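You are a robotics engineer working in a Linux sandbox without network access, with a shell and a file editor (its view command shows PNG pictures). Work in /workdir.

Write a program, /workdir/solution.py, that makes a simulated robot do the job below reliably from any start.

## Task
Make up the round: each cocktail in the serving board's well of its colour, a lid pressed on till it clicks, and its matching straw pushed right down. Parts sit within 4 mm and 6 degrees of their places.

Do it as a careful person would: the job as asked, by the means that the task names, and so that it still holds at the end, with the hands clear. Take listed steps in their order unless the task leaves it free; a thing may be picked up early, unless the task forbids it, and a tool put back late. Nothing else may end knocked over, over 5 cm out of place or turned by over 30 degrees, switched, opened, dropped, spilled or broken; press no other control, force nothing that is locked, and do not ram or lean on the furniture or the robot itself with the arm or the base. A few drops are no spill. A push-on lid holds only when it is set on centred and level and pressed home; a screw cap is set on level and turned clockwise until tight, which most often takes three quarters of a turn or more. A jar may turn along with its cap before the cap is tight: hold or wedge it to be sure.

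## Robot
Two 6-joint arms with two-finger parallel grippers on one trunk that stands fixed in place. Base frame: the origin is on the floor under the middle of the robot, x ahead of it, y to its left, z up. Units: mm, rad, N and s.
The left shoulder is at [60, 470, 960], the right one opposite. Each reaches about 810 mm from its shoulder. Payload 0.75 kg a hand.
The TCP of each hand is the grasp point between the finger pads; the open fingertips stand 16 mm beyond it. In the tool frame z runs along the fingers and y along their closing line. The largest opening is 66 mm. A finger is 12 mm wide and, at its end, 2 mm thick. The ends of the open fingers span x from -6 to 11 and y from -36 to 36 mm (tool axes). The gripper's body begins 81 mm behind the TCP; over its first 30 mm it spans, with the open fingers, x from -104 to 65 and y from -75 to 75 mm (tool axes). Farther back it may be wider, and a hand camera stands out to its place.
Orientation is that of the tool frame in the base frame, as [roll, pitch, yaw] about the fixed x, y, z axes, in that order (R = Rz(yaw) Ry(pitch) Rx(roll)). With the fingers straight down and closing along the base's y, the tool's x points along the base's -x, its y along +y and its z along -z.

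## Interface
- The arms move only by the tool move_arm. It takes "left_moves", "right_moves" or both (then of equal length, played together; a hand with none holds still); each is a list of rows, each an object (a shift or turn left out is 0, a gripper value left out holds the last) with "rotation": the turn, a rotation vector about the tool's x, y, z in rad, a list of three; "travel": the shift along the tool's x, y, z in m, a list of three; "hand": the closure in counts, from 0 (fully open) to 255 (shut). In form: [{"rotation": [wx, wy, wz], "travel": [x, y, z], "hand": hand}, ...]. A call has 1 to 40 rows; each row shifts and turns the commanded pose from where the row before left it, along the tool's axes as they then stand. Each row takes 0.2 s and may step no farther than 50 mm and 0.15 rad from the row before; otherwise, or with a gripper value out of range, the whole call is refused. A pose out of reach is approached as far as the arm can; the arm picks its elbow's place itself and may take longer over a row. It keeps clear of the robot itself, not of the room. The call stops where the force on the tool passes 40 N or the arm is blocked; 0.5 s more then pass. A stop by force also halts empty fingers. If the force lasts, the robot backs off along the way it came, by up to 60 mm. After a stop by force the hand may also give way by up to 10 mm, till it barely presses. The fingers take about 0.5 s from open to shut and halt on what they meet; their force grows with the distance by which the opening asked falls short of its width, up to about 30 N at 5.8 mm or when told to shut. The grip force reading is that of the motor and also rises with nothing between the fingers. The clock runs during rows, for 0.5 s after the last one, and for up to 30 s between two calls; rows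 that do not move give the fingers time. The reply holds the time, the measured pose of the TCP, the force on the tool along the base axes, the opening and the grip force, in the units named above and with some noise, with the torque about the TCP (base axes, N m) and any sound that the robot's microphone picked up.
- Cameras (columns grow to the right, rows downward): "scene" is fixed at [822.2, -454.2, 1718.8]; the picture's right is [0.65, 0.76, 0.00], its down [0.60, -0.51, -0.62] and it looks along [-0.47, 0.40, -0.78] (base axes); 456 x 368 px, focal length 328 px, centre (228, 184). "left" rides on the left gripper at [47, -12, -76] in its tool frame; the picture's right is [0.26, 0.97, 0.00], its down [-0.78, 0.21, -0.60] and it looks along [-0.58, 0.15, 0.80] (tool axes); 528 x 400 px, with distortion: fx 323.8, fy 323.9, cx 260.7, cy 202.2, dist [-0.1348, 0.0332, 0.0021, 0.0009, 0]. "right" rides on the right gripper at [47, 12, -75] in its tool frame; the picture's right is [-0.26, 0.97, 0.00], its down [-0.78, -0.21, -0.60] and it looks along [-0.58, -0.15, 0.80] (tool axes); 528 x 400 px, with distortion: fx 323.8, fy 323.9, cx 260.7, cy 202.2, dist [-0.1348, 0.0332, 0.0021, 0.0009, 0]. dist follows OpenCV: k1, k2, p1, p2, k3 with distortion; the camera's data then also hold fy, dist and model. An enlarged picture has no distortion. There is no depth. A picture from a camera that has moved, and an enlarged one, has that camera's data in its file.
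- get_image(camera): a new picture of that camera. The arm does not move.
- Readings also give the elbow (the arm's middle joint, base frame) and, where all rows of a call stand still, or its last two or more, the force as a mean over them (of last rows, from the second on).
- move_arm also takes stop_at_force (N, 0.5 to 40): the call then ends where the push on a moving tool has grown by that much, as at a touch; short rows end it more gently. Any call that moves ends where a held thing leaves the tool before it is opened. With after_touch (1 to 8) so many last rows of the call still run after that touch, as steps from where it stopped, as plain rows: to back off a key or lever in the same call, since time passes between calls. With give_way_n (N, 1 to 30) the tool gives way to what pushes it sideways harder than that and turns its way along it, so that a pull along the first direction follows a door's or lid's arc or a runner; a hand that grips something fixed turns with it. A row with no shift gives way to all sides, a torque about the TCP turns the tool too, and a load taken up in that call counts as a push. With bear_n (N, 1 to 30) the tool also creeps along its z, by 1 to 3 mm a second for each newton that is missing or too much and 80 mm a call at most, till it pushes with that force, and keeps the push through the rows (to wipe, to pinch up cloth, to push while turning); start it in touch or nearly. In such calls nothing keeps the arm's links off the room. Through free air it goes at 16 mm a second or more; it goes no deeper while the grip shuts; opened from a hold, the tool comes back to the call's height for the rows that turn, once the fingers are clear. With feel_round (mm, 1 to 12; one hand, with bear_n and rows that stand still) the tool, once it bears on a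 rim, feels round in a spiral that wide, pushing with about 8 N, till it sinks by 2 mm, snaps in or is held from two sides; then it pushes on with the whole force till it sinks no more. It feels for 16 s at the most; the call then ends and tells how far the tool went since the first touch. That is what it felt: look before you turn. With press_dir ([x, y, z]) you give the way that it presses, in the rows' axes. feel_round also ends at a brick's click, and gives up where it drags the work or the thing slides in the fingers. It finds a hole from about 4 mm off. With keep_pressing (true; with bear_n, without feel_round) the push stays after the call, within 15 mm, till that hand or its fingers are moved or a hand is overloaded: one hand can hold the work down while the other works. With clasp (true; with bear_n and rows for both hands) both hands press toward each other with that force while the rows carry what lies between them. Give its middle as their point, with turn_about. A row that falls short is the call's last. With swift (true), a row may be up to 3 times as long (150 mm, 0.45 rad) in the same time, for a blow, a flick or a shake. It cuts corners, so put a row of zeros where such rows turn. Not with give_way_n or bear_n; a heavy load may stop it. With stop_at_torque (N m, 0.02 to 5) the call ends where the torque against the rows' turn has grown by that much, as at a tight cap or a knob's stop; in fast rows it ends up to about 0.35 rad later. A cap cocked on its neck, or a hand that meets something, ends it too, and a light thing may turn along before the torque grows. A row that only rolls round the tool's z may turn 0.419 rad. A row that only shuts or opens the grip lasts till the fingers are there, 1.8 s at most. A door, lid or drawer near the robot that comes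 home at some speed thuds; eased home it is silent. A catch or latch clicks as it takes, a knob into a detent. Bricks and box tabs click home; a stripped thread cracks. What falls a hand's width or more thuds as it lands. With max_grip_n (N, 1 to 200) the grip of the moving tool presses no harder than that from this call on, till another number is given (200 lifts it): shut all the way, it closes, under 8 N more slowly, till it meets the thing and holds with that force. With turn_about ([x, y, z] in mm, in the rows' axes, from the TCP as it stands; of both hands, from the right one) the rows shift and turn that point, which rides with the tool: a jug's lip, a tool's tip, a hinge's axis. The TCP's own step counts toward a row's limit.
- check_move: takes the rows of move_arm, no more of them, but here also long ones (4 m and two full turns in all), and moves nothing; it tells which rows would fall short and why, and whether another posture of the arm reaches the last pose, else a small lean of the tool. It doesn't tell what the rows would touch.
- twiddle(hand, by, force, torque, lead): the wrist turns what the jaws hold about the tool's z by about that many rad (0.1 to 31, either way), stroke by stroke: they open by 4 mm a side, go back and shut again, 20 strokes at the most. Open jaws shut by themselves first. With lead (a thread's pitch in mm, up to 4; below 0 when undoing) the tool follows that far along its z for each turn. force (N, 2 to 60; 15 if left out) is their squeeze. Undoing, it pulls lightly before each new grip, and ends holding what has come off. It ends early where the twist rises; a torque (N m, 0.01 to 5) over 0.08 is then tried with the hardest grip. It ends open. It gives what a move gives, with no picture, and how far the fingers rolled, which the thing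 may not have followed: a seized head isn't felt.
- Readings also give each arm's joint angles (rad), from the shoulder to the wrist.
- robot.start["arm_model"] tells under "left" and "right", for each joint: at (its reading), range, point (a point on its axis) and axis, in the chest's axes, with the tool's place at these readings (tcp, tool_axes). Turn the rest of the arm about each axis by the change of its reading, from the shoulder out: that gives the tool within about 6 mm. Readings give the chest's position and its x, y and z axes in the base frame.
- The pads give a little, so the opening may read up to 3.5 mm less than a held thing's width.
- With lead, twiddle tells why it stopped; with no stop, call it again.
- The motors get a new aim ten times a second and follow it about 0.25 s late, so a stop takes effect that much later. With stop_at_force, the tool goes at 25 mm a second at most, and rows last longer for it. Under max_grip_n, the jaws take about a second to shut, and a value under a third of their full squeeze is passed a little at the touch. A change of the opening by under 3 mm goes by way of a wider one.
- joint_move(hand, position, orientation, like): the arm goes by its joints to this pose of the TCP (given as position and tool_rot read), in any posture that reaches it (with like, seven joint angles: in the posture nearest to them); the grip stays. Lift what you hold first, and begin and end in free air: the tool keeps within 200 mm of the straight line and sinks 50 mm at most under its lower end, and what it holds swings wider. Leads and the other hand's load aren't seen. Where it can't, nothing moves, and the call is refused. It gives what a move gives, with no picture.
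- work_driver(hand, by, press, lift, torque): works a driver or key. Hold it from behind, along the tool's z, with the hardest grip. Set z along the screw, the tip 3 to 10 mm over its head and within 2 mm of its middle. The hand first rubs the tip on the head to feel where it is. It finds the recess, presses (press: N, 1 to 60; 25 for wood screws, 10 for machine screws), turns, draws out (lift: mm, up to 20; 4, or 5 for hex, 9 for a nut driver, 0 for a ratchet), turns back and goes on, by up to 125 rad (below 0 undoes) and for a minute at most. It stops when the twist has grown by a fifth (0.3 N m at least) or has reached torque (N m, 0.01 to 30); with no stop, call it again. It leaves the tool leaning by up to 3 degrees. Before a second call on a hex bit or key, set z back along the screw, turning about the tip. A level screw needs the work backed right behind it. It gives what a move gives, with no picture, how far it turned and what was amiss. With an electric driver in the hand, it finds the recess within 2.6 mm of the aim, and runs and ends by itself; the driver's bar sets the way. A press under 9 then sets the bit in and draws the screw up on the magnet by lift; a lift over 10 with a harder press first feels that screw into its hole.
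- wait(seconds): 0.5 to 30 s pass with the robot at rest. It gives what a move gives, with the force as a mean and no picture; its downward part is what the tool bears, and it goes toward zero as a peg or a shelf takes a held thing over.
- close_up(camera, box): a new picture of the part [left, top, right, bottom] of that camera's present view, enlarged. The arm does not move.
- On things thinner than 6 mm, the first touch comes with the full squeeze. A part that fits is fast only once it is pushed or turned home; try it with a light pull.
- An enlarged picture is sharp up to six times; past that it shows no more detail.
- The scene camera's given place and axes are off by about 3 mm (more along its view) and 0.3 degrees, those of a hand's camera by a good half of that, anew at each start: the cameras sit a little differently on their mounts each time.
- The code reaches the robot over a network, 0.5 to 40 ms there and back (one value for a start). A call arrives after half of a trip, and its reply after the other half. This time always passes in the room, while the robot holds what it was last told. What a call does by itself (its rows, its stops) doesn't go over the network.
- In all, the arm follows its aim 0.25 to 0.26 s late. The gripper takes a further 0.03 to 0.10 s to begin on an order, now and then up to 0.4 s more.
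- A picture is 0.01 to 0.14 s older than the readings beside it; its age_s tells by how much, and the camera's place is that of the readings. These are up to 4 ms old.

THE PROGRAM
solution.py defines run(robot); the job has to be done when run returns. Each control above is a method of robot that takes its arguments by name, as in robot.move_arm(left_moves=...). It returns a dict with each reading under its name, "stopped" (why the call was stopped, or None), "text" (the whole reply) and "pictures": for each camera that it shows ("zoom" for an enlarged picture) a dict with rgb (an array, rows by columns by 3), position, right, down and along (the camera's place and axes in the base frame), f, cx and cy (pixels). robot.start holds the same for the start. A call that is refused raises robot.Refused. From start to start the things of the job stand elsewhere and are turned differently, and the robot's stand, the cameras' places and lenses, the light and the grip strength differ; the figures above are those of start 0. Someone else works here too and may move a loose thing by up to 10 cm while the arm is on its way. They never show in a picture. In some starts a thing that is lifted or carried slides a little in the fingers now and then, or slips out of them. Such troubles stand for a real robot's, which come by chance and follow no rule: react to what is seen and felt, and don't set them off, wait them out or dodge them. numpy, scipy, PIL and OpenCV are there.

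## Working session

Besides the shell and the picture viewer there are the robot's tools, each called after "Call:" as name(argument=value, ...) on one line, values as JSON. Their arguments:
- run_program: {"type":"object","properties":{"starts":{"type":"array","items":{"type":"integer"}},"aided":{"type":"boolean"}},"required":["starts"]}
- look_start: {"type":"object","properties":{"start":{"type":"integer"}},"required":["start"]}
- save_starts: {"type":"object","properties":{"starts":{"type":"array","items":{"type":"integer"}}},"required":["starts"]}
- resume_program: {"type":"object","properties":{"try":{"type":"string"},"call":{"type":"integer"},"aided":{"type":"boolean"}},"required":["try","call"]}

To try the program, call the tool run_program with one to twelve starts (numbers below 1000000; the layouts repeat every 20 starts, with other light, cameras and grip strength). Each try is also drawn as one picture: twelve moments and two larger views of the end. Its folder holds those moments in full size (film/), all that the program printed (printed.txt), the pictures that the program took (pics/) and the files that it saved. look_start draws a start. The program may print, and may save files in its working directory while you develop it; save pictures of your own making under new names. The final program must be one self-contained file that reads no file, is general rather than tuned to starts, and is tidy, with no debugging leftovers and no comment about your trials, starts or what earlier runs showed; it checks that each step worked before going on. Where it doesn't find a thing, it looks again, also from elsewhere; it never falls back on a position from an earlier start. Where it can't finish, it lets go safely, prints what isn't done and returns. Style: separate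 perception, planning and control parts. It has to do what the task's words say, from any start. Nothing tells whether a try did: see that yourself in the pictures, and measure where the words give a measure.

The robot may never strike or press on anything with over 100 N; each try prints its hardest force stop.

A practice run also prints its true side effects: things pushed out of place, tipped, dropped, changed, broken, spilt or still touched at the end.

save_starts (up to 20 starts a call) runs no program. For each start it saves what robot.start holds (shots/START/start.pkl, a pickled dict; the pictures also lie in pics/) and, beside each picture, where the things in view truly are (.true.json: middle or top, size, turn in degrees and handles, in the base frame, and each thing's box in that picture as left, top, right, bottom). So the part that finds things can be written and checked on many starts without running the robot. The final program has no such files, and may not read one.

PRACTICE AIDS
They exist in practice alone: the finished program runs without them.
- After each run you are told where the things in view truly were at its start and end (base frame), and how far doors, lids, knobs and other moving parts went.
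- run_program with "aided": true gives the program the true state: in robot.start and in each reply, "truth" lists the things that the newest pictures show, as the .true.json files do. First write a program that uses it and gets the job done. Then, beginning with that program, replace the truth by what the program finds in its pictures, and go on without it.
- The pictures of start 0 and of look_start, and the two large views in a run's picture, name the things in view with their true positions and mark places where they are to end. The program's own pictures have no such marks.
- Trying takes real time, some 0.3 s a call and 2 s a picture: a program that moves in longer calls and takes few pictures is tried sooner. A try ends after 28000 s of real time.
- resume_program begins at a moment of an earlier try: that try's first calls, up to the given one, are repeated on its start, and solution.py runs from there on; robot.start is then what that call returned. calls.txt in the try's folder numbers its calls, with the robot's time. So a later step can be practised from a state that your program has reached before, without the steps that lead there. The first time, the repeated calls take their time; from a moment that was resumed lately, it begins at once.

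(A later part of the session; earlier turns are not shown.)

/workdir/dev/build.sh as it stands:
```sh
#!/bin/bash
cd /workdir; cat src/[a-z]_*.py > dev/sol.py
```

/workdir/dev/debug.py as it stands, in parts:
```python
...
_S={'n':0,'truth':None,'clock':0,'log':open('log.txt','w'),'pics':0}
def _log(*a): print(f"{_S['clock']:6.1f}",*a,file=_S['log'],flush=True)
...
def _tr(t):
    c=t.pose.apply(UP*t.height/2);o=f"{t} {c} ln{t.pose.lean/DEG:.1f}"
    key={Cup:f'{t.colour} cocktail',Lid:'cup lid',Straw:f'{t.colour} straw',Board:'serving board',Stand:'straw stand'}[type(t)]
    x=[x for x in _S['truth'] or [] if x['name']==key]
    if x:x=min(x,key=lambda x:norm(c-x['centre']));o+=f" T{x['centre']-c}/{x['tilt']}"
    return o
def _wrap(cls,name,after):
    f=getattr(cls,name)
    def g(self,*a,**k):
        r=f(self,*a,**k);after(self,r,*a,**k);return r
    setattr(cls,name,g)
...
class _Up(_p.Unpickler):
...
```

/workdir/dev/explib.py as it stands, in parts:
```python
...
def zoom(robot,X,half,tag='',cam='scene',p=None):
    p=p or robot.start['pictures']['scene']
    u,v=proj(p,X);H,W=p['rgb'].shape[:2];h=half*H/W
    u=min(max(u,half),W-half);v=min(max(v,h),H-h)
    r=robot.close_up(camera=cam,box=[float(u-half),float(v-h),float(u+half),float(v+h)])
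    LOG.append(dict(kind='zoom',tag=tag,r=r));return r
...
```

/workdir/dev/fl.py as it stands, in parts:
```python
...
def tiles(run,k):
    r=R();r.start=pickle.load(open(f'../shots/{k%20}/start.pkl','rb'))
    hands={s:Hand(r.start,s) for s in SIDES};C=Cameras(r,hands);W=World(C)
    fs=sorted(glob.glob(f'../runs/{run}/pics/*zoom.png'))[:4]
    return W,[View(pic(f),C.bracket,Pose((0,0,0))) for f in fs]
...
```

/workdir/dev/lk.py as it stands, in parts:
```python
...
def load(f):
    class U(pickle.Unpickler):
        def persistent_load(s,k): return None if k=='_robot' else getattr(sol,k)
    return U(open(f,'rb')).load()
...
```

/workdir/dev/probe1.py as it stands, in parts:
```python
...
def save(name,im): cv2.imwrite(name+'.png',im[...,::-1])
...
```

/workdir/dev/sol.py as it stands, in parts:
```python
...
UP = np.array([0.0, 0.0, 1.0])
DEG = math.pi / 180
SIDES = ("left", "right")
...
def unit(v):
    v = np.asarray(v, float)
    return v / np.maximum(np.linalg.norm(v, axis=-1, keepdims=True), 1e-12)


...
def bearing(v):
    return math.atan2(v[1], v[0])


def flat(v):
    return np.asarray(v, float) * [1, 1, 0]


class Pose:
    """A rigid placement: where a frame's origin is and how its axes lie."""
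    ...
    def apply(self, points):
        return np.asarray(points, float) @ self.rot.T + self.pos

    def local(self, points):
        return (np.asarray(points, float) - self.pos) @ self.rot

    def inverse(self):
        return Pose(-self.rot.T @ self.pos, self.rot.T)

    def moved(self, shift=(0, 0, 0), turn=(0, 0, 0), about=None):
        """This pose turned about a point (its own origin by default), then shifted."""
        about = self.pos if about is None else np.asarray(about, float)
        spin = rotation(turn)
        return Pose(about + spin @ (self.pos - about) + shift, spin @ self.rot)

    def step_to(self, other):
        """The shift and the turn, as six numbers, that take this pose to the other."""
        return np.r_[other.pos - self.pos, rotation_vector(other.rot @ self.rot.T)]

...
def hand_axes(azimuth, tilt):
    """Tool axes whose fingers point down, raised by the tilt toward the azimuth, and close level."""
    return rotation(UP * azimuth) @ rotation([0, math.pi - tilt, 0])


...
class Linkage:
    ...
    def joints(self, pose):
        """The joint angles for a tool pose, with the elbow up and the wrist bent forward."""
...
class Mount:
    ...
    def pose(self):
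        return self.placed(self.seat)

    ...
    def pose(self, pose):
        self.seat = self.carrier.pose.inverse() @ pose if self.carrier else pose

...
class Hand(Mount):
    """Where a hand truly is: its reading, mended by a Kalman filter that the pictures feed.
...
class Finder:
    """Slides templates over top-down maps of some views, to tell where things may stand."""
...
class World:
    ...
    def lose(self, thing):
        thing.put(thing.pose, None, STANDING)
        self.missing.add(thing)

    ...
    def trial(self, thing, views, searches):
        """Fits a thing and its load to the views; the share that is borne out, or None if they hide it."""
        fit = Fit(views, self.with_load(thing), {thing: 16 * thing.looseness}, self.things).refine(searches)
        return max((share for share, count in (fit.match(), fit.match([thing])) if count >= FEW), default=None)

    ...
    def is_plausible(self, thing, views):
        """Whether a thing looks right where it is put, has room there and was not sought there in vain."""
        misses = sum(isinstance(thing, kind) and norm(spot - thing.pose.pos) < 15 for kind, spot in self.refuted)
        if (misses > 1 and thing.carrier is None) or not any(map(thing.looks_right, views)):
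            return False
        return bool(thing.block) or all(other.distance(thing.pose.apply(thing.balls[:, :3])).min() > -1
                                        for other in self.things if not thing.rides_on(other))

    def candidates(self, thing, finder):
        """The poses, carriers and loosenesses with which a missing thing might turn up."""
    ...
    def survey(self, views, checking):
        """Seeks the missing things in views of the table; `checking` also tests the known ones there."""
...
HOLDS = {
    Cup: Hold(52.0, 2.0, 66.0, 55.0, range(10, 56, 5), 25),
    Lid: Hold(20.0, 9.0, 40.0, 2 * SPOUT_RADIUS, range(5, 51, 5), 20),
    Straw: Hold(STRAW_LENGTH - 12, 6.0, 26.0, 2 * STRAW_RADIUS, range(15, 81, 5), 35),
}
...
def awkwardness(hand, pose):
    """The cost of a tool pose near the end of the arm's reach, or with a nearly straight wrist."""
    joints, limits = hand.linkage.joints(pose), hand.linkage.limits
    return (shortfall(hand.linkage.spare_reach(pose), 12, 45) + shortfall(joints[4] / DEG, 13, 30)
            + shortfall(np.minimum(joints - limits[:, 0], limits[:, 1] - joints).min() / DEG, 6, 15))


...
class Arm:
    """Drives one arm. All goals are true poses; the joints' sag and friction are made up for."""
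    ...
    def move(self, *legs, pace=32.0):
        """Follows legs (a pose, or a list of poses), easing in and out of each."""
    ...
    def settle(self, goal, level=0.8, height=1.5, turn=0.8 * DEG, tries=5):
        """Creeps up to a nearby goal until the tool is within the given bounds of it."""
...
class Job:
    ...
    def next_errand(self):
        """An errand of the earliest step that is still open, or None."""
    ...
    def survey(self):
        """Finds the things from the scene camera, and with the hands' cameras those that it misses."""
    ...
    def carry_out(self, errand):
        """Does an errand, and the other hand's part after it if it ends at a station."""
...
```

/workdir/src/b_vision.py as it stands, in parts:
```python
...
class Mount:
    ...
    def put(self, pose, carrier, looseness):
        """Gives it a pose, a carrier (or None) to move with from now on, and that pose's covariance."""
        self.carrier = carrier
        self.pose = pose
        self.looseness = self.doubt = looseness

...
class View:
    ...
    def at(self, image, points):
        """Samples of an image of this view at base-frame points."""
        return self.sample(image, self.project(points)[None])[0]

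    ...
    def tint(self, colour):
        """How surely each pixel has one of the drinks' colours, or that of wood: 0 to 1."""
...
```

```bash
cd /workdir; ls runs/017_start19/*.pkl | tr '\n' ' '; echo; grep -n "PICK" runs/017_start19/log.txt | head -5 | cut -c1-120; sed -n '74,78p;104,110p' runs/017_start19/calls.txt | cut -c1-150; grep -n "PICK" runs/017_start12/log.txt | head -5 | cut -c1-120; sed -n '104,110p' runs/017_start12/calls.txt | cut -c1-150; cat dev/mk.sh dev/ed.py; python -c "
import json;d=json.load(open('shots/0/pics/000_scene.true.json')) if 0 else None"; ls shots/0 shots/0/pics
```

```text
runs/017_start19/ck010.pkl runs/017_start19/ck046.pkl runs/017_start19/ck075.pkl runs/017_start19/ck126.pkl runs/017_start19/ck157.pkl runs/017_start19/ck191.pkl runs/017_start19/ck225.pkl runs/017_start19/ck264.pkl runs/017_start19/ck303.pkl runs/017_start19/ck334.pkl runs/017_start19/ck350.pkl runs/017_start19/ck385.pkl runs/017_start19/ck402.pkl runs/017_start19/ck437.pkl runs/017_start19/ck471.pkl runs/017_start19/ck503.pkl 
6:  48.0 PICK right teal cup cost 0.1 tilt 20 az 21 h 52.0 to board [374.4  26.3 856.2] True
25:  87.1 PICK right yellow cup cost 0.0 tilt 25 az -12 h 52.0 to board [378.3 -60.  856.2] True
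40: 130.8 PICK right red cup cost 0.1 tilt 25 az -8 h 52.0 to board [ 382.1 -146.1  856.2] True
69: 186.7 PICK right purple cup cost 0.0 tilt 25 az 19 h 52.0 to board [ 377.6 -235.5  856.2] True
84: 247.1 PICK right lid cost 2.9 tilt 30 az 70 h 20.0 to red cup [ 377.1 -150.8  928.4] True
74 126.4 s close_up
75 126.5 s get_image
76 130.8 s move_arm
77 136.4 s move_arm
78 136.5 s get_image
104 166.8 s close_up
105 166.9 s close_up
106 166.9 s get_image
107 170.1 s move_arm
108 171.0 s move_arm
109 171.9 s move_arm
110 171.9 s close_up
6:  49.0 PICK right teal cup cost 4.0 tilt 25 az 25 h 52.0 to None [381.1  22.4 850. ] False
24:  90.8 PICK left teal cup cost 0.0 tilt 25 az -54 h 52.0 to board [484.1 126.3 855.8] True
39: 127.5 PICK right yellow cup cost 1.1 tilt 40 az 30 h 52.0 to board [487.9  40.2 855.8] True
54: 166.1 PICK right red cup cost 0.0 tilt 25 az 13 h 52.0 to board [491.6 -45.9 855.8] True
102: 277.4 PICK right purple cup cost 0.0 tilt 25 az 35 h 52.0 to board [ 495.2 -131.8  855.8] True
104 166.1 s move_arm
105 166.1 s close_up
106 166.2 s close_up
107 166.2 s get_image
108 173.0 s move_arm
109 173.0 s get_image
110 174.2 s move_arm
#!/bin/bash
cd /workdir; dev/build.sh; cat dev/sol.py dev/debug.py > solution.py; cd /tmp; python -c "import sys;sys.path.insert(0,'/workdir');import solution"; date
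class F:
    def __init__(s,n): s.p='/workdir/'+n; s.s=open(s.p).read()
    def rep(s,a,b):
        assert s.s.count(a)==1,(s.s.count(a),a)
        s.s=s.s.replace(a,b); open(s.p,'w').write(s.s); return s
shots/0:
pics
start.pkl

shots/0/pics:
000_left.json
000_left.png
000_left.true.json
000_right.json
000_right.png
000_right.true.json
000_scene.json
000_scene.png
000_scene.true.json
```

```bash
cd /workdir; cat > dev/resume.py <<'E'
import glob as _g
_R=_S['robot']; _clk=_R.start['clock']
_CK={126.5:'017_start19/ck075.pkl',166.2:'017_start12/ck107.pkl'}
_k=min(_CK,key=lambda k:abs(k-_clk))
_job=_Up(open('/workdir/runs/'+_CK[_k],'rb')).load(); _S['job']=_job; _S['clock']=_clk
def _spy(a,r,*x,**k):
    e=_job.in_hand.get(a.hand)
    if e and _S.get('sinking'):
        _R.get_image(camera='scene')
        b=[x for x in _S['truth'] if x['name']=='serving board'][0]
        _log('      spy',_tr(e.thing),'board',_tr(_job.world.board), a.linkage.joints(a.hand.read)*1000)
_wrap(Arm,'move',_spy);_wrap(Arm,'press',_spy)
try:
    _job.carry_out(_job.next_errand())
except Trouble as _e: print(_e)
E
dev/mk.sh; python -c "
import json;d=json.load(open('shots/0/pics/000_scene.true.json'));print(json.dumps(d)[:1500])"
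```

```text
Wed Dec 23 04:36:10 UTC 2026
{"time_s": 0.0, "things": [{"name": "serving board", "centre": [468.0, 7.0, 864.0], "size": [344.0, 100.0, 28.0], "yaw": -87.0, "tilt": 0, "foot_top_z": [850.0, 878.0], "box": [215, 172, 315, 260]}, {"name": "teal cocktail", "centre": [503.0, -254.0, 889.0], "size": [60.0, 60.0, 78.0], "yaw": 7.0, "tilt": 0, "foot_top_z": [850.0, 928.0], "box": [195, 251, 219, 282]}, {"name": "teal straw", "centre": [468.0, 488.0, 926.0], "size": [8.0, 8.0, 140.0], "yaw": -53.0, "tilt": 0, "foot_top_z": [856.0, 996.0], "box": [361, 114, 374, 139]}, {"name": "yellow cocktail", "centre": [378.0, -346.0, 889.0], "size": [60.0, 60.0, 78.0], "yaw": -48.0, "tilt": 0, "foot_top_z": [850.0, 928.0], "box": [139, 239, 164, 269]}, {"name": "yellow straw", "centre": [413.0, 447.0, 926.0], "size": [8.0, 8.0, 140.0], "yaw": -53.0, "tilt": 0, "foot_top_z": [856.0, 996.0], "box": [342, 111, 353, 136]}, {"name": "red cocktail", "centre": [514.0, -364.0, 889.0], "size": [60.0, 60.0, 78.0], "yaw": -159.0, "tilt": 0, "foot_top_z": [850.0, 928.0], "box": [161, 280, 187, 311]}, {"name": "red straw", "centre": [495.0, 508.0, 926.0], "size": [8.0, 8.0, 140.0], "yaw": -53.0, "tilt": 0, "foot_top_z": [856.0, 996.0], "box": [371, 116, 384, 140]}, {"name": "purple cocktail", "centre": [396.0, -241.0, 889.0], "size": [60.0, 60.0, 78.0], "yaw": 33.0, "tilt": 0, "foot_top_z": [850.0, 928.0], "box": [176, 222, 198, 252]}, {"name": "purple straw", "centre": [441.0, 467.0, 926.0], "size": [8.0, 8.0, 140.0], "yaw": -53.0, "til
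```

Call:
resume_program(try="017_start19", call=75, aided=true)

```text
start 19: the program ran to its end; ended at 166 s after 41 calls; force stops 0; side effects: none; picture: runs/018_start19/film.png
truly, at the start (base frame, mm): serving board middle [371.0, -98.0, 864.0], turned -87.0 degrees; teal cocktail middle [422.0, -330.0, 889.0], turned -75.0 degrees; teal straw middle [328.0, 367.0, 926.0], turned -102.0 degrees; yellow cocktail middle [290.0, -512.0, 889.0], turned -89.0 degrees; yellow straw middle [261.0, 381.0, 926.0], turned -102.0 degrees; red cocktail middle [386.0, -512.0, 889.0], turned -84.0 degrees; red straw middle [361.0, 361.0, 926.0], turned -102.0 degrees; purple cocktail middle [329.0, -376.0, 889.0], turned 0.0 degrees; purple straw middle [294.0, 374.0, 926.0], turned -102.0 degrees; cup lid middle [279.0, 148.0, 862.0], turned 54.0 degrees; cup lid middle [298.0, 254.0, 862.0], turned 6.0 degrees; cup lid middle [424.0, 141.0, 862.0], turned -63.0 degrees; cup lid middle [421.0, 257.0, 862.0], turned -92.0 degrees; plastic cup middle [515.0, -110.0, 887.0], turned 30.0 degrees; plastic cup middle [580.0, -250.0, 887.0], turned -90.0 degrees; plastic cup middle [570.0, -30.0, 887.0], turned -10.0 degrees
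truly, at the end (base frame, mm): serving board middle [371.0, -98.0, 864.0], turned -87.0 degrees; teal cocktail middle [375.0, 30.0, 895.0], turned -37.0 degrees; teal straw middle [328.0, 367.0, 926.0], turned -102.0 degrees; yellow cocktail middle [380.0, -56.0, 895.0], turned -25.0 degrees; yellow straw middle [261.0, 381.0, 926.0], turned -102.0 degrees; red cocktail middle [384.0, -141.0, 895.0], turned -31.0 degrees; red straw middle [361.0, 361.0, 926.0], turned -102.0 degrees; purple cocktail middle [329.0, -376.0, 889.0], turned 0.0 degrees; purple straw middle [294.0, 374.0, 926.0], turned -102.0 degrees; cup lid middle [279.0, 148.0, 862.0], turned 54.0 degrees; cup lid middle [298.0, 254.0, 862.0], turned 6.0 degrees; cup lid middle [424.0, 141.0, 862.0], turned -63.0 degrees; cup lid middle [421.0, 257.0, 862.0], turned -92.0 degrees; plastic cup middle [515.0, -110.0, 887.0], turned 30.0 degrees; plastic cup middle [580.0, -250.0, 887.0], turned -90.0 degrees; plastic cup middle [570.0, -30.0, 887.0], turned -10.0 degrees
```

```bash
cd /workdir; cut -c1-240 runs/018_start19/log.txt
```

```text
 129.8 PICK right red cup cost 0.1 tilt 25 az -8 h 52.0 to board [ 382.1 -146.1  856.2] True
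 135.4  look f0 ok red cup [ 381.6 -517.   889. ] ln0.0 T[4.4 5.  0. ]/0 m0.97/121
 138.4  look f1 ok red cup [ 381.5 -517.   889. ] ln0.0 T[4.5 5.  0. ]/0 m0.89/128
 148.9  look f2 ok red cup [ 386.7 -148.4  985.6] ln0.4 T[1.3 6.4 0.4]/1 m0.96/90,0.88/74,0.94/97 board [ 369.1 -103.6  864.2] ln0.0 T[ 1.9  5.6 -0.2]/0 m0.90/154,0.99/135,0.94/54
 152.5  look f3 ok red cup [ 382.3 -146.4  926.7] ln0.2 T[1.7 5.4 0.3]/0 m0.91/91,0.89/70,0.96/97 board [ 369.1 -103.7  864.2] ln0.0 T[ 1.9  5.7 -0.2]/0 m0.91/108,0.99/101,0.93/67
 152.5   sink from [ 0.4 -0.  31.5] gap 51.5 pinch 51.1
 154.1    moved [-0.5 -0.9 26.8] [1.1 0.  2.6]
 154.1       spy red cup [ 381.4 -147.3  922. ] ln0.2 T[1.6 6.3 0. ]/0 board board [ 369.1 -103.7  864.2] ln0.0 T[ 1.9  5.7 -0.2]/0 [ 803.7  350.5 1664.7  -15.5  675.7  -24.9]
 155.0    moved [-1.4 -0.6 24.4] [-3.2 -3.8 -2.5]
 155.0       spy red cup [ 380.8 -146.7  919.6] ln0.4 T[2.2 5.7 0.4]/1 board board [ 369.1 -103.7  864.2] ln0.0 T[ 1.9  5.7 -0.2]/0 [ 805.6  358.5 1659.3  -15.7  683.2  -23.3]
 156.0    moved [-1.2 -0.4 24.8] [-4.9 -3.9 -3.3]
 156.0       spy red cup [ 381.  -146.5  920. ] ln0.4 T[ 2.   5.5 -0. ]/1 board board [ 369.1 -103.7  864.2] ln0.0 T[ 1.9  5.7 -0.2]/0 [ 805.6  358.8 1657.4  -15.6  684.8  -23.3]
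 156.9    moved [-0.1  0.3 24.9] [-5.  -4.4 -1.9]
 156.9       spy red cup [ 382.  -145.8  920.1] ln0.4 T[ 2.   5.8 -0.1]/1 board board [ 369.1 -103.7  864.2] ln0.0 T[ 1.9  5.7 -0.2]/0 [ 805.3  362.3 1652.1  -15.9  686.5  -27. ]
 158.7    moved [ 1.1  0.6 17.1] [-0.2  0.   1.6]
 158.7       spy red cup [ 383.  -145.8  912.3] ln0.2 T[ 2.   5.8 -0.3]/0 board board [ 369.1 -103.7  864.2] ln0.0 T[ 1.9  5.7 -0.2]/0 [ 802.5  371.4 1671.1  -12.4  649.4  -31.8]
 159.8    moved [1.2 0.6 2. ] [0.9 1.  1. ]
 159.8       spy red cup [ 383.  -145.9  897.2] ln0.4 T[ 2.   5.9 -0.2]/0 board board [ 369.1 -103.7  864.2] ln0.0 T[ 1.9  5.7 -0.2]/0 [ 803.9  392.6 1699.3  -19.2  594.9  -22.6]
 161.0    press 2.0 [-0.3 -1.1 -0.3] [1.  0.7 1.6]
 161.0       spy red cup [ 381.7 -147.4  894.9] ln0.1 T[1.3 5.4 0.1]/0 board board [ 369.1 -103.7  864.2] ln0.0 T[ 1.9  5.7 -0.2]/0 [ 802.5  393.2 1705.3  -15.   594.4  -27.4]
 162.1    press 4.0 [-0.3 -1.1 -0.4] [-0.2 -1.4  5.4]
 162.1       spy red cup [ 381.7 -147.4  894.8] ln0.1 T[1.3 5.4 0.2]/0 board board [ 369.1 -103.7  864.2] ln0.0 T[ 1.9  5.7 -0.2]/0 [ 803.   393.4 1705.4  -16.9  594.1  -23.6]
 163.4    press 0.0 [-0.2 -0.6 -0.3] [-0.5 -0.7  1.8]
 163.4       spy red cup [ 381.7 -147.   894.9] ln0.2 T[1.3 6.  0.1]/0 board board [ 369.1 -103.7  864.2] ln0.0 T[ 1.9  5.7 -0.2]/0 [ 803.   393.3 1705.9  -14.5  591.8  -28.3]
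 163.4   sunk True [-0.2 -0.6 -0.3] 
 166.3  look f4 ok red cup [ 381.9 -146.7  895.1] ln0.2 T[ 2.1  5.7 -0.1]/0 m0.89/106,0.87/92,0.95/106
 166.3   placed [-0.  -0.3 -0.1] holds True
 166.3 END real 54 cpu 3 pics 20
```

```bash
cd /workdir; cat > dev/exp1.py <<'E'

def run(robot):
    hands = {side: Hand(robot.start, side) for side in SIDES}
    out=open('exp.txt','w')
    rng=np.random.default_rng(1)
    left=Arm(robot,hands,'left'); left.move(Pose([250,470,1100],hand_axes(0,0.3)))
    arm=Arm(robot,hands,'right'); hand=arm.hand
    for k in range(8):
        spot=np.array([rng.uniform(370,490),rng.uniform(-230,60),990.])
        radial=unit(flat(spot-hand.linkage.base.pos)); tang=np.cross(UP,radial)
        hold=HOLDS[Cup]; az=bearing(radial)+rng.uniform(-.6,.1); tilt=rng.uniform(20,35)*DEG
        tool=lambda h: hold.tool(Pose(spot+UP*h),az,tilt)
        if awkwardness(hand,tool(0))>4: continue
        seat=tool(0).inverse()@Pose(spot)
        def err():
            p=(hand.pose@seat).pos-spot
            return np.array([p@radial,p@tang,p[2]])
        def rec(tag): print(k,tag,*np.round(err(),2),file=out,flush=True)
        for strat in 'ABC':
            arm.move(tool(70).moved(rng.normal(0,8,3)),pace=22)
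            if strat=='A':
                arm.move(tool(28),tool(11),pace=14); arm.settle(tool(10),1.5,3.0,1.2*DEG)
                arm.move(tool(4),pace=9); arm.settle(tool(3),0.8,2.5); rec('A0')
                goal=hand.pose
                for i in (1,2,3):
                    arm.move(hand.pose.moved(-2.5*UP),pace=3); rec(f'A{i}')
            else:
                gain={'B':1.0,'C':0.6}[strat]
                arm.move(tool(28),tool(16),pace=14); rec(strat+'0')
                for i,h in enumerate((12,8.5,5,2,-1,-4),1):
                    miss=hand.pose.step_to(tool(h)); 
                    foot=(hand.pose@seat).pos
                    want=spot+UP*h-foot
                    arm.move(hand.pose.moved(want*[gain,gain,1],miss[3:]*gain*0.5,about=foot),pace=3); rec(f'{strat}{i}')
E
cat dev/sol.py dev/exp1.py > solution.py
```

```text
(no output)
```

Call:
run_program(starts=[12,19,0], aided=true)

```text
start 12: the program ran to its end; ended at 187 s after 148 calls; force stops 0; side effects: none; picture: runs/019_start12/film.png
truly, at the start (base frame, mm): serving board middle [473.0, 1.0, 864.0], turned -87.0 degrees; teal cocktail middle [523.0, -242.0, 889.0], turned -73.0 degrees; teal straw middle [497.0, 467.0, 926.0], turned -103.0 degrees; yellow cocktail middle [429.0, -463.0, 889.0], turned 162.0 degrees; yellow straw middle [431.0, 482.0, 926.0], turned -103.0 degrees; red cocktail middle [523.0, -356.0, 889.0], turned -1.0 degrees; red straw middle [530.0, 459.0, 926.0], turned -103.0 degrees; purple cocktail middle [397.0, -229.0, 889.0], turned 13.0 degrees; purple straw middle [464.0, 475.0, 926.0], turned -103.0 degrees; cup lid middle [376.0, 227.0, 862.0], turned -93.0 degrees; cup lid middle [382.0, 329.0, 862.0], turned -41.0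 degrees; cup lid middle [542.0, 242.0, 862.0], turned 24.0 degrees; cup lid middle [513.0, 355.0, 862.0], turned -90.0 degrees; straw stand middle [481.0, 471.0, 870.0], turned -13.0 degrees; jigger middle [640.0, 220.0, 894.0], turned -90.0 degrees; sponge middle [640.0, 380.0, 866.0]
truly, at the end (base frame, mm): serving board middle [473.0, 1.0, 864.0], turned -87.0 degrees; teal cocktail middle [523.0, -242.0, 889.0], turned -73.0 degrees; teal straw middle [497.0, 467.0, 926.0], turned -103.0 degrees; yellow cocktail middle [429.0, -463.0, 889.0], turned 162.0 degrees; yellow straw middle [431.0, 482.0, 926.0], turned -103.0 degrees; red cocktail middle [523.0, -356.0, 889.0], turned -1.0 degrees; red straw middle [530.0, 459.0, 926.0], turned -103.0 degrees; purple cocktail middle [397.0, -229.0, 889.0], turned 13.0 degrees; purple straw middle [464.0, 475.0, 926.0], turned -103.0 degrees; cup lid middle [376.0, 227.0, 862.0], turned -93.0 degrees; cup lid middle [382.0, 329.0, 862.0], turned -41.0 degrees; cup lid middle [542.0, 242.0, 862.0], turned 24.0 degrees; cup lid middle [513.0, 355.0, 862.0], turned -90.0 degrees; plastic cup middle [625.0, -280.0, 887.0], turned 110.0 degrees; plastic cup middle [680.0, -150.0, 887.0], turned -90.0 degrees; plastic cup middle [615.0, -10.0, 887.0], turned 30.0 degrees

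start 19: the program ran to its end; ended at 180 s after 143 calls; force stops 0; side effects: none; picture: runs/019_start19/film.png
truly, at the start (base frame, mm): serving board middle [371.0, -98.0, 864.0], turned -87.0 degrees; teal cocktail middle [422.0, -330.0, 889.0], turned -75.0 degrees; teal straw middle [328.0, 367.0, 926.0], turned -102.0 degrees; yellow cocktail middle [290.0, -512.0, 889.0], turned -89.0 degrees; yellow straw middle [261.0, 381.0, 926.0], turned -102.0 degrees; red cocktail middle [386.0, -512.0, 889.0], turned -84.0 degrees; red straw middle [361.0, 361.0, 926.0], turned -102.0 degrees; purple cocktail middle [329.0, -376.0, 889.0], turned 0.0 degrees; purple straw middle [294.0, 374.0, 926.0], turned -102.0 degrees; cup lid middle [279.0, 148.0, 862.0], turned 54.0 degrees; cup lid middle [298.0, 254.0, 862.0], turned 6.0 degrees; cup lid middle [424.0, 141.0, 862.0], turned -63.0 degrees; cup lid middle [421.0, 257.0, 862.0], turned -92.0 degrees; plastic cup middle [515.0, -110.0, 887.0], turned 30.0 degrees; plastic cup middle [580.0, -250.0, 887.0], turned -90.0 degrees; plastic cup middle [570.0, -30.0, 887.0], turned -10.0 degrees
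truly, at the end (base frame, mm): serving board middle [371.0, -98.0, 864.0], turned -87.0 degrees; teal cocktail middle [422.0, -330.0, 889.0], turned -75.0 degrees; teal straw middle [328.0, 367.0, 926.0], turned -102.0 degrees; yellow cocktail middle [290.0, -512.0, 889.0], turned -89.0 degrees; yellow straw middle [261.0, 381.0, 926.0], turned -102.0 degrees; red cocktail middle [386.0, -512.0, 889.0], turned -84.0 degrees; red straw middle [361.0, 361.0, 926.0], turned -102.0 degrees; purple cocktail middle [329.0, -376.0, 889.0], turned 0.0 degrees; purple straw middle [294.0, 374.0, 926.0], turned -102.0 degrees; cup lid middle [279.0, 148.0, 862.0], turned 54.0 degrees; cup lid middle [298.0, 254.0, 862.0], turned 6.0 degrees; cup lid middle [424.0, 141.0, 862.0], turned -63.0 degrees; cup lid middle [421.0, 257.0, 862.0], turned -92.0 degrees; plastic cup middle [515.0, -110.0, 887.0], turned 30.0 degrees; plastic cup middle [580.0, -250.0, 887.0], turned -90.0 degrees; plastic cup middle [525.0, -380.0, 887.0], turned 110.0 degrees

start 0: the program ran to its end; ended at 181 s after 145 calls; force stops 0; side effects: none; picture: runs/019_start0/film.png
truly, at the start (base frame, mm): serving board middle [468.0, 7.0, 864.0], turned -87.0 degrees; teal cocktail middle [503.0, -254.0, 889.0], turned 7.0 degrees; teal straw middle [468.0, 488.0, 926.0], turned -53.0 degrees; yellow cocktail middle [378.0, -346.0, 889.0], turned -48.0 degrees; yellow straw middle [413.0, 447.0, 926.0], turned -53.0 degrees; red cocktail middle [514.0, -364.0, 889.0], turned -159.0 degrees; red straw middle [495.0, 508.0, 926.0], turned -53.0 degrees; purple cocktail middle [396.0, -241.0, 889.0], turned 33.0 degrees; purple straw middle [441.0, 467.0, 926.0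], turned -53.0 degrees; cup lid middle [372.0, 238.0, 862.0], turned -78.0 degrees; cup lid middle [388.0, 361.0, 862.0], turned -96.0 degrees; cup lid middle [525.0, 235.0, 862.0], turned 84.0 degrees; cup lid middle [529.0, 330.0, 862.0], turned 104.0 degrees; straw stand middle [454.0, 478.0, 870.0], turned 37.0 degrees; jigger middle [640.0, 220.0, 894.0], turned -90.0 degrees; sponge middle [640.0, 380.0, 866.0]
truly, at the end (base frame, mm): serving board middle [468.0, 7.0, 864.0], turned -87.0 degrees; teal cocktail middle [503.0, -254.0, 889.0], turned 7.0 degrees; teal straw middle [468.0, 488.0, 926.0], turned -53.0 degrees; yellow cocktail middle [378.0, -346.0, 889.0], turned -48.0 degrees; yellow straw middle [413.0, 447.0, 926.0], turned -53.0 degrees; red cocktail middle [514.0, -364.0, 889.0], turned -159.0 degrees; red straw middle [495.0, 508.0, 926.0], turned -53.0 degrees; purple cocktail middle [396.0, -241.0, 889.0], turned 33.0 degrees; purple straw middle [441.0, 467.0, 926.0], turned -53.0 degrees; cup lid middle [372.0, 238.0, 862.0], turned -78.0 degrees; cup lid middle [388.0, 361.0, 862.0], turned -96.0 degrees; cup lid middle [525.0, 235.0, 862.0], turned 84.0 degrees; cup lid middle [529.0, 330.0, 862.0], turned 104.0 degrees; plastic cup middle [625.0, -280.0, 887.0], turned 110.0 degrees; plastic cup middle [680.0, -150.0, 887.0], turned -90.0 degrees; straw stand middle [454.0, 478.0, 870.0], turned 37.0 degrees
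```

```bash
cd /workdir; cat > dev/exp1a.py <<'E'
import sys,glob,numpy as np,collections
np.set_printoptions(precision=2,suppress=True)
for f in sorted(glob.glob(f'/workdir/runs/{sys.argv[1]}_*/exp.txt')):
    d=collections.defaultdict(list)
    for l in open(f):
        k,t,*v=l.split();d[t].append(list(map(float,v)))
    print(f)
    for t,v in d.items():
        v=np.array(v);print(' ',t,'mean',v.mean(0),'sd',v.std(0),'max lat %.1f'%np.hypot(v[:,0],v[:,1]).max())
E
python dev/exp1a.py 019
```

```text
/workdir/runs/019_start0/exp.txt
  A0 mean [0.09 0.07 3.16] sd [0.46 0.41 1.28] max lat 1.0
  A1 mean [0.12 0.03 0.72] sd [0.73 0.58 2.52] max lat 1.7
  A2 mean [ 0.07 -0.16 -0.67] sd [0.77 0.84 2.75] max lat 1.8
  A3 mean [-0.33 -0.12 -3.79] sd [0.85 0.92 3.14] max lat 1.8
  B0 mean [ 0.27 -0.12 18.63] sd [1.13 1.07 1.1 ] max lat 2.7
  B1 mean [ 0.18  0.52 11.77] sd [0.65 1.17 1.3 ] max lat 2.6
  B2 mean [-0.08 -0.15  8.63] sd [0.27 1.12 0.74] max lat 2.2
  B3 mean [ 0.02 -0.39  4.78] sd [0.18 0.77 1.28] max lat 1.4
  B4 mean [-0.5   0.37  1.74] sd [0.28 0.67 1.75] max lat 1.5
  B5 mean [ 0.03 -0.08 -0.88] sd [0.27 0.77 1.37] max lat 1.2
  B6 mean [ 0.31 -0.3  -3.4 ] sd [0.52 0.59 0.75] max lat 1.4
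  C0 mean [ 0.12 -0.11 18.75] sd [1.03 1.06 0.81] max lat 2.4
  C1 mean [ 0.17  0.1  11.3 ] sd [0.56 0.64 0.94] max lat 1.2
  C2 mean [ 0.04 -0.01  8.6 ] sd [0.27 0.49 0.62] max lat 0.8
  C3 mean [-0.3   0.46  4.17] sd [0.41 0.36 1.95] max lat 1.1
  C4 mean [-0.15  0.09  2.02] sd [0.82 0.54 0.89] max lat 2.0
  C5 mean [ 0.15 -0.04 -0.37] sd [0.52 0.47 1.61] max lat 1.1
  C6 mean [-0.02 -0.28 -4.15] sd [0.69 0.64 1.28] max lat 1.6
/workdir/runs/019_start12/exp.txt
  A0 mean [-0.05 -0.1   3.28] sd [0.47 0.51 1.03] max lat 1.0
  A1 mean [ 0.67 -0.09  1.13] sd [0.64 0.47 0.79] max lat 1.7
  A2 mean [ 0.55 -0.04 -0.95] sd [1.24 0.6  1.08] max lat 2.4
  A3 mean [ 0.2   0.03 -3.78] sd [1.06 0.79 1.03] max lat 2.6
  B0 mean [ 0.52 -0.31 18.01] sd [0.64 1.18 1.28] max lat 2.5
  B1 mean [ 0.14 -0.01 11.74] sd [0.41 0.94 0.51] max lat 1.6
  B2 mean [-0.16 -0.2   8.92] sd [0.71 0.74 0.55] max lat 1.5
  B3 mean [-0.02  0.56  4.78] sd [0.32 0.44 0.99] max lat 1.1
  B4 mean [-0.26  0.59  1.07] sd [0.72 0.59 0.75] max lat 1.8
  B5 mean [-0.46 -0.73 -0.96] sd [0.61 0.41 1.15] max lat 1.7
  B6 mean [ 0.24 -0.51 -3.21] sd [1.15 0.72 1.84] max lat 2.7
  C0 mean [ 0.58  0.98 18.41] sd [0.91 1.4  0.81] max lat 3.7
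  C1 mean [ 0.04 -0.05 11.88] sd [0.44 0.76 0.8 ] max lat 1.5
  C2 mean [-0.27  0.06  8.18] sd [0.25 0.73 0.7 ] max lat 1.3
  C3 mean [-0.13  0.43  5.1 ] sd [0.59 0.9  0.6 ] max lat 2.0
  C4 mean [-0.34  0.37  1.7 ] sd [0.25 0.43 1.14] max lat 1.0
  C5 mean [-0.1  -0.1  -0.86] sd [0.26 0.46 0.88] max lat 1.0
  C6 mean [-0.13 -0.12 -3.55] sd [0.25 0.47 0.3 ] max lat 0.9
/workdir/runs/019_start19/exp.txt
  A0 mean [-0.27  0.29  3.9 ] sd [0.41 0.33 0.72] max lat 0.9
  A1 mean [0.15 0.37 2.13] sd [0.73 0.57 1.  ] max lat 1.3
  A2 mean [ 0.43  0.21 -0.13] sd [0.83 0.49 1.31] max lat 1.6
  A3 mean [ 0.13  0.36 -3.52] sd [0.88 0.62 1.69] max lat 1.6
  B0 mean [ 0.68 -0.21 18.48] sd [0.85 0.89 0.49] max lat 2.4
  B1 mean [ 0.17  0.11 11.55] sd [0.74 0.7  0.94] max lat 1.5
  B2 mean [-0.07  0.04  8.5 ] sd [0.47 0.34 0.85] max lat 1.0
  B3 mean [ 0.01 -0.28  5.37] sd [0.66 0.68 0.44] max lat 1.7
  B4 mean [0.02 0.25 1.72] sd [0.25 0.86 1.65] max lat 1.6
  B5 mean [-0.37 -0.4  -1.61] sd [0.78 0.91 0.68] max lat 2.2
  B6 mean [ 0.03  0.4  -3.78] sd [1.21 0.31 1.08] max lat 2.7
  C0 mean [ 1.3   0.01 17.71] sd [0.95 1.79 1.37] max lat 4.2
  C1 mean [ 0.22 -0.18 11.5 ] sd [0.53 1.23 1.78] max lat 2.7
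  C2 mean [-0.46 -0.2   7.83] sd [0.65 0.97 0.88] max lat 1.6
  C3 mean [-0.23  0.39  4.93] sd [0.28 1.34 0.7 ] max lat 2.9
  C4 mean [-0.05 -0.07  2.08] sd [0.78 0.34 1.1 ] max lat 1.3
  C5 mean [-0.2  -0.26 -1.33] sd [0.44 0.33 1.06] max lat 0.9
  C6 mean [-0.03  0.14 -3.12] sd [0.56 0.66 0.98] max lat 1.5
```

```bash
cd /workdir; head -8 runs/017_start18/log.txt | cut -c1-200; grep -E "PICK.*straw|survey" runs/017_start18/log.txt | cut -c1-200; cat dev/lk.py dev/fl.py; cat > /tmp/a.py <<'E'
import sys;sys.path.insert(0,'/workdir/dev')
from lk import *
import glob
for ck in sorted(glob.glob('/workdir/runs/017_start18/ck*.pkl'))[::3]:
    j=load(ck);w=j.world
    print(ck[-9:],[(s.colour,np.round(w.stand.pose.local(s.pose.pos),1).tolist(),round(s.pose.lean/DEG,1)) for s in w.straws.values()],w.stand.pose.pos,bearing(w.stand.pose.rot[:,0])/DEG)
E
python /tmp/a.py; python - <<'E'
import json
d=json.load(open('/workdir/shots/18/pics/000_scene.true.json'))
print([(t['name'],t['centre'],t['yaw']) for t in d['things'] if 'straw' in t['name']])
E
```

```text
   2.6 REGROUP []
  13.2  survey f0 missing [] 0.96 0.89 0.62 0.93 0.97 0.90 0.91 0.90 0.89 0.89 0.38 0.95 0.94 1.00
  13.2  sight f1 True left [-1.6 -6.7  3.5 -0.6 -0.5  3.5] 0.87/952
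  13.2  sight f2 True right [  2.9 -13.9  -3.3  -3.1  -0.5   2.9] 0.87/758
  13.2  survey f3 missing [] 0.97 0.88 0.71 0.93 0.98 0.88 0.90 0.85 0.87 0.84 0.25 0.98 0.98 0.99
  50.4 PICK right teal cup cost 1.1 tilt 35 az 57 h 52.0 to board [363.7 125.  856.1] True
  55.0  look f4 ok teal cup [ 471.7 -160.9  889. ] ln0.0 T[-3.7  8.9 -0. ]/0 m0.87/122
  57.9  look f5 ok teal cup [ 471.6 -161.   889. ] ln0.0 T[-3.6  9.  -0. ]/0 m0.88/120
  13.2  survey f0 missing [] 0.96 0.89 0.62 0.93 0.97 0.90 0.91 0.90 0.89 0.89 0.38 0.95 0.94 1.00
  13.2  survey f3 missing [] 0.97 0.88 0.71 0.93 0.98 0.88 0.90 0.85 0.87 0.84 0.25 0.98 0.98 0.99
 355.0 PICK left red straw cost 3.4 tilt 35 az 32 h 128.0 to lid [344.8 -47.6 860.3] True
 404.5 PICK left teal straw cost 0.1 tilt 35 az 8 h 128.0 to lid [364.4 124.5 860.7] True
 474.7  survey f54 missing [] 0.67 0.92 0.62 0.36 0.52 0.73 0.89 0.89 0.87 0.89 0.63 0.91 0.94 0.92
 485.8  survey f56 missing [] 0.68 0.97 0.62 0.50 0.74 0.75 0.88 0.89 0.86 0.90 0.75 0.95 0.94 1.00
from fl import *
import sol
def load(f):
    class U(pickle.Unpickler):
        def persistent_load(s,k): return None if k=='_robot' else getattr(sol,k)
    return U(open(f,'rb')).load()
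def handview(W,f):
    C=W.cameras;p=pic(f);side='left' if 'left' in f else 'right';h=C.hands[side]
    cam=Pose(p['position'],Rotation.from_matrix(np.column_stack([p[k] for k in('right','down','along')])).as_matrix())
    h.read=cam@(C.mending[side].inverse()@C.whole[side].offset).inverse();h.gap=66.;h.update();h.doubt=h.doubt+slack(3,lean=.01)
    return C.view_of(side,p)
if __name__=='__main__':
    run=sys.argv[1];J=load(sorted(glob.glob(f'../runs/{run}/ck*.pkl'))[0]);W=J.world
    _,V=tiles(run,int(run.split('start')[1]))
    for v in V:v.mount=W.cameras.bracket
    W.survey(V,False);print(W.missing)
    fs=[f for f in sorted(glob.glob(f'../runs/{run}/pics/*.png'))[3:] if 'zoom' not in f][:10]
    for f in fs:
        v=handview(W,f);ok=W.look([v]);F=Finder([v]);o=[]
        for t in W.all:
            n=W.fit([v]).match([t])[1]
            if n<20: continue
            st=(t.pose,t.carrier,t.looseness);W.lose(t);W.seek(t,F)
            r='NO' if t in W.missing else f'{norm(t.pose.pos-st[0].pos):.0f}'
            t.put(*st);W.missing.discard(t);o.append(f'{(t.colour or "")[:1]}{type(t).__name__[:3]}/{n}:{r}')
        print(f[-13:],ok,*o)
from pl import *
import os
from PIL import Image
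class R: pass
def pic(f):
    d=json.load(open(f[:-4]+'.json'));d['rgb']=np.array(Image.open(f).convert('RGB'));return d
def tiles(run,k):
    r=R();r.start=pickle.load(open(f'../shots/{k%20}/start.pkl','rb'))
    hands={s:Hand(r.start,s) for s in SIDES};C=Cameras(r,hands);W=World(C)
    fs=sorted(glob.glob(f'../runs/{run}/pics/*zoom.png'))[:4]
    return W,[View(pic(f),C.bracket,Pose((0,0,0))) for f in fs]
if __name__=='__main__':
  for run in sys.argv[1:]:
    k=int(run.split('start')[1]);W,V=tiles(run,k);W.survey(V,True);F=Finder(V)
    o=[]
    for t in [W.lids[0],*W.cups.values(),*W.straws.values()]:
        st=(t.pose,t.carrier,t.looseness);W.lose(t);sc=[]
        for c in W.candidates(t,F):
            t.put(*c)
            if W.is_plausible(t,F):
                s=W.trial(t,V,(10,4)) or 0
                if W.is_plausible(t,F): sc.append((round(s,2),int(norm(t.pose.pos-st[0].pos))))
        t.put(*st);W.missing.discard(t);o.append(f'{t}:{sorted(sc)[::-1][:3]}')
    print(run,*o)
ck011.pkl [('purple', [-50.4, -2.5, 5.8], 2.3), ('red', [51.4, 0.2, 5.2], 0.1), ('yellow', [-51.6, 0.4, 5.6], 0.2), ('teal', [17.6, -0.1, 5.8], 0.3)] [313.1 453.4 850. ] 29.131167415396902
ck108.pkl [('purple', [-50.4, -2.5, 5.8], 2.3), ('red', [51.4, 0.2, 5.2], 0.1), ('yellow', [-51.0, 0.2, 5.6], 0.6), ('teal', [17.6, -0.1, 5.8], 0.3)] [313.2 453.6 850. ] 29.19034185525923
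ck196.pkl [('purple', [-50.4, -2.5, 5.8], 2.2), ('red', [51.4, 0.2, 5.2], 0.1), ('yellow', [-50.7, 0.0, 5.6], 0.4), ('teal', [17.6, -0.1, 5.8], 0.3)] [313.5 453.4 850. ] 29.136127610108456
ck281.pkl [('purple', [-49.3, -2.2, 5.8], 3.5), ('red', [-217.0, -452.4, 10.2], 0.4), ('yellow', [-50.5, 0.1, 6.3], 0.8), ('teal', [17.8, -0.2, 7.4], 0.2)] [313.3 453.4 850. ] 29.222301865279203
[('teal straw', [328.0, 468.0, 926.0], -61.0), ('yellow straw', [269.0, 436.0, 926.0], -61.0), ('red straw', [358.0, 485.0, 926.0], -61.0), ('purple straw', [298.0, 452.0, 926.0], -61.0)]
```

```bash
cd /workdir; python - <<'E'
from PIL import Image
import glob
fs=sorted(glob.glob('runs/017_start18/pics/*zoom.png'))[:4];print(fs)
im=Image.open(fs[3]);print(im.size);im.resize((im.width*2,im.height*2),Image.LANCZOS).save('view/a.png')
E
```

```text
['runs/017_start18/pics/007_zoom.png', 'runs/017_start18/pics/008_zoom.png', 'runs/017_start18/pics/009_zoom.png', 'runs/017_start18/pics/010_zoom.png']
(456, 368)
```

View /workdir/view/a.png

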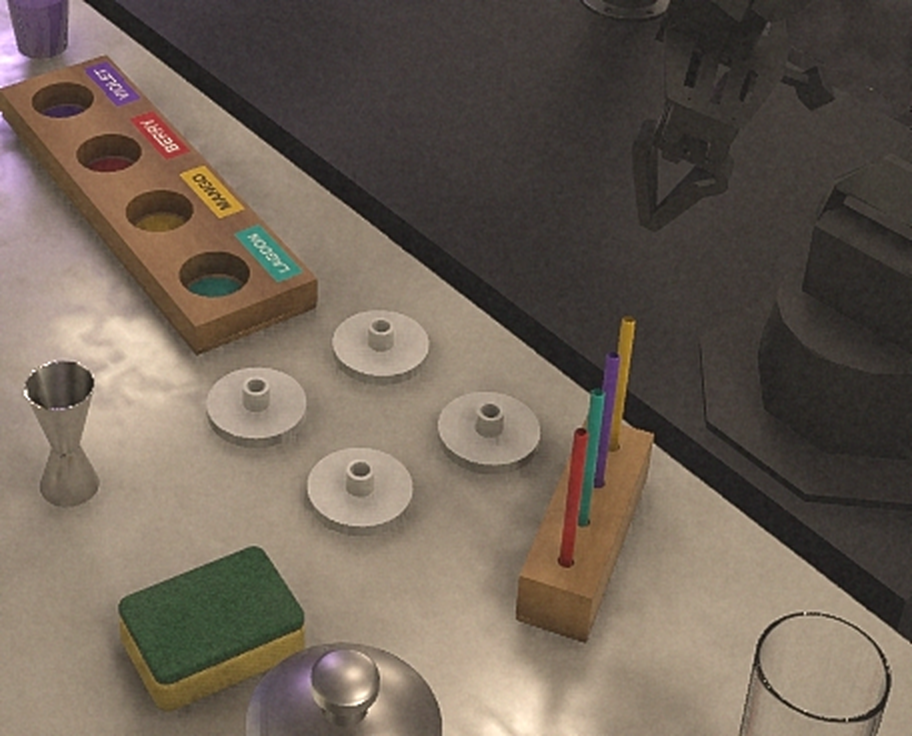

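```bash
cd /workdir/dev; cat > /tmp/a.py <<'E'
import sys;sys.path.insert(0,'/workdir/dev')
from fl import *
W,V=tiles('017_start18',18);W.survey(V,True);F=Finder(V)
for t in W.straws.values(): W.lose(t)
for t in W.straws.values():
    for c in W.candidates(t,F)[:4]:
        t.put(*c);s=W.trial(t,V,(10,4))
        print(t,round(s or 0,2),W.is_plausible(t,V),np.round(W.stand.pose.local(t.pose.pos),1),round(t.pose.lean/DEG,1),[round(float(v.at(v.tint(t.colour), t.pose.apply(np.linspace(40, 138, 18)[:, None] * UP)).mean()),2) for v in V])
E
python /tmp/a.py
```

```text
purple straw 0.71 True [-50.4  -2.4   5.8] 2.3 [0.0, 0.0, 0.0, 0.74]
purple straw 0.65 True [-16.7  -0.1   5.9] 0.6 [0.0, 0.0, 0.0, 0.99]
purple straw 0.41 True [14.6  6.5  6.4] 2.8 [0.0, 0.0, 0.0, 0.67]
purple straw 0.98 False [51.1 -0.   5.9] 0.5 [0.0, 0.0, 0.0, 0.0]
red straw 0.71 False [-51.8   4.1   5.9] 1.9 [0.0, 0.0, 0.0, 0.0]
red straw 0.38 False [-16.8  -0.    6. ] 2.7 [0.0, 0.0, 0.0, 0.04]
red straw 0.83 True [18.7 -5.5  5.7] 1.8 [0.0, 0.0, 0.0, 0.75]
red straw 0.95 True [50.9  0.1  5.7] 0.8 [0.0, 0.0, 0.0, 1.0]
yellow straw 0.84 True [-51.6   3.2   5.9] 1.5 [0.0, 0.0, 0.0, 1.0]
yellow straw 0.63 True [-20.1   8.3   6.5] 3.3 [0.0, 0.0, 0.0, 0.79]
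yellow straw 0.56 False [18.7 -6.   5.7] 1.5 [0.0, 0.0, 0.0, 0.0]
yellow straw 0.41 False [51.1 -0.3  5.9] 0.2 [0.0, 0.0, 0.0, 0.0]
teal straw 0.52 True [-49.   -9.    5.9] 2.9 [0.0, 0.0, 0.0, 0.44]
teal straw 0.71 True [-16.5  -4.    6. ] 1.3 [0.0, 0.0, 0.0, 0.72]
teal straw 0.97 True [16.8  0.5  5.8] 0.3 [0.0, 0.0, 0.0, 1.0]
teal straw 0.46 True [48.3  7.1  6.4] 2.8 [0.0, 0.0, 0.0, 0.76]
```

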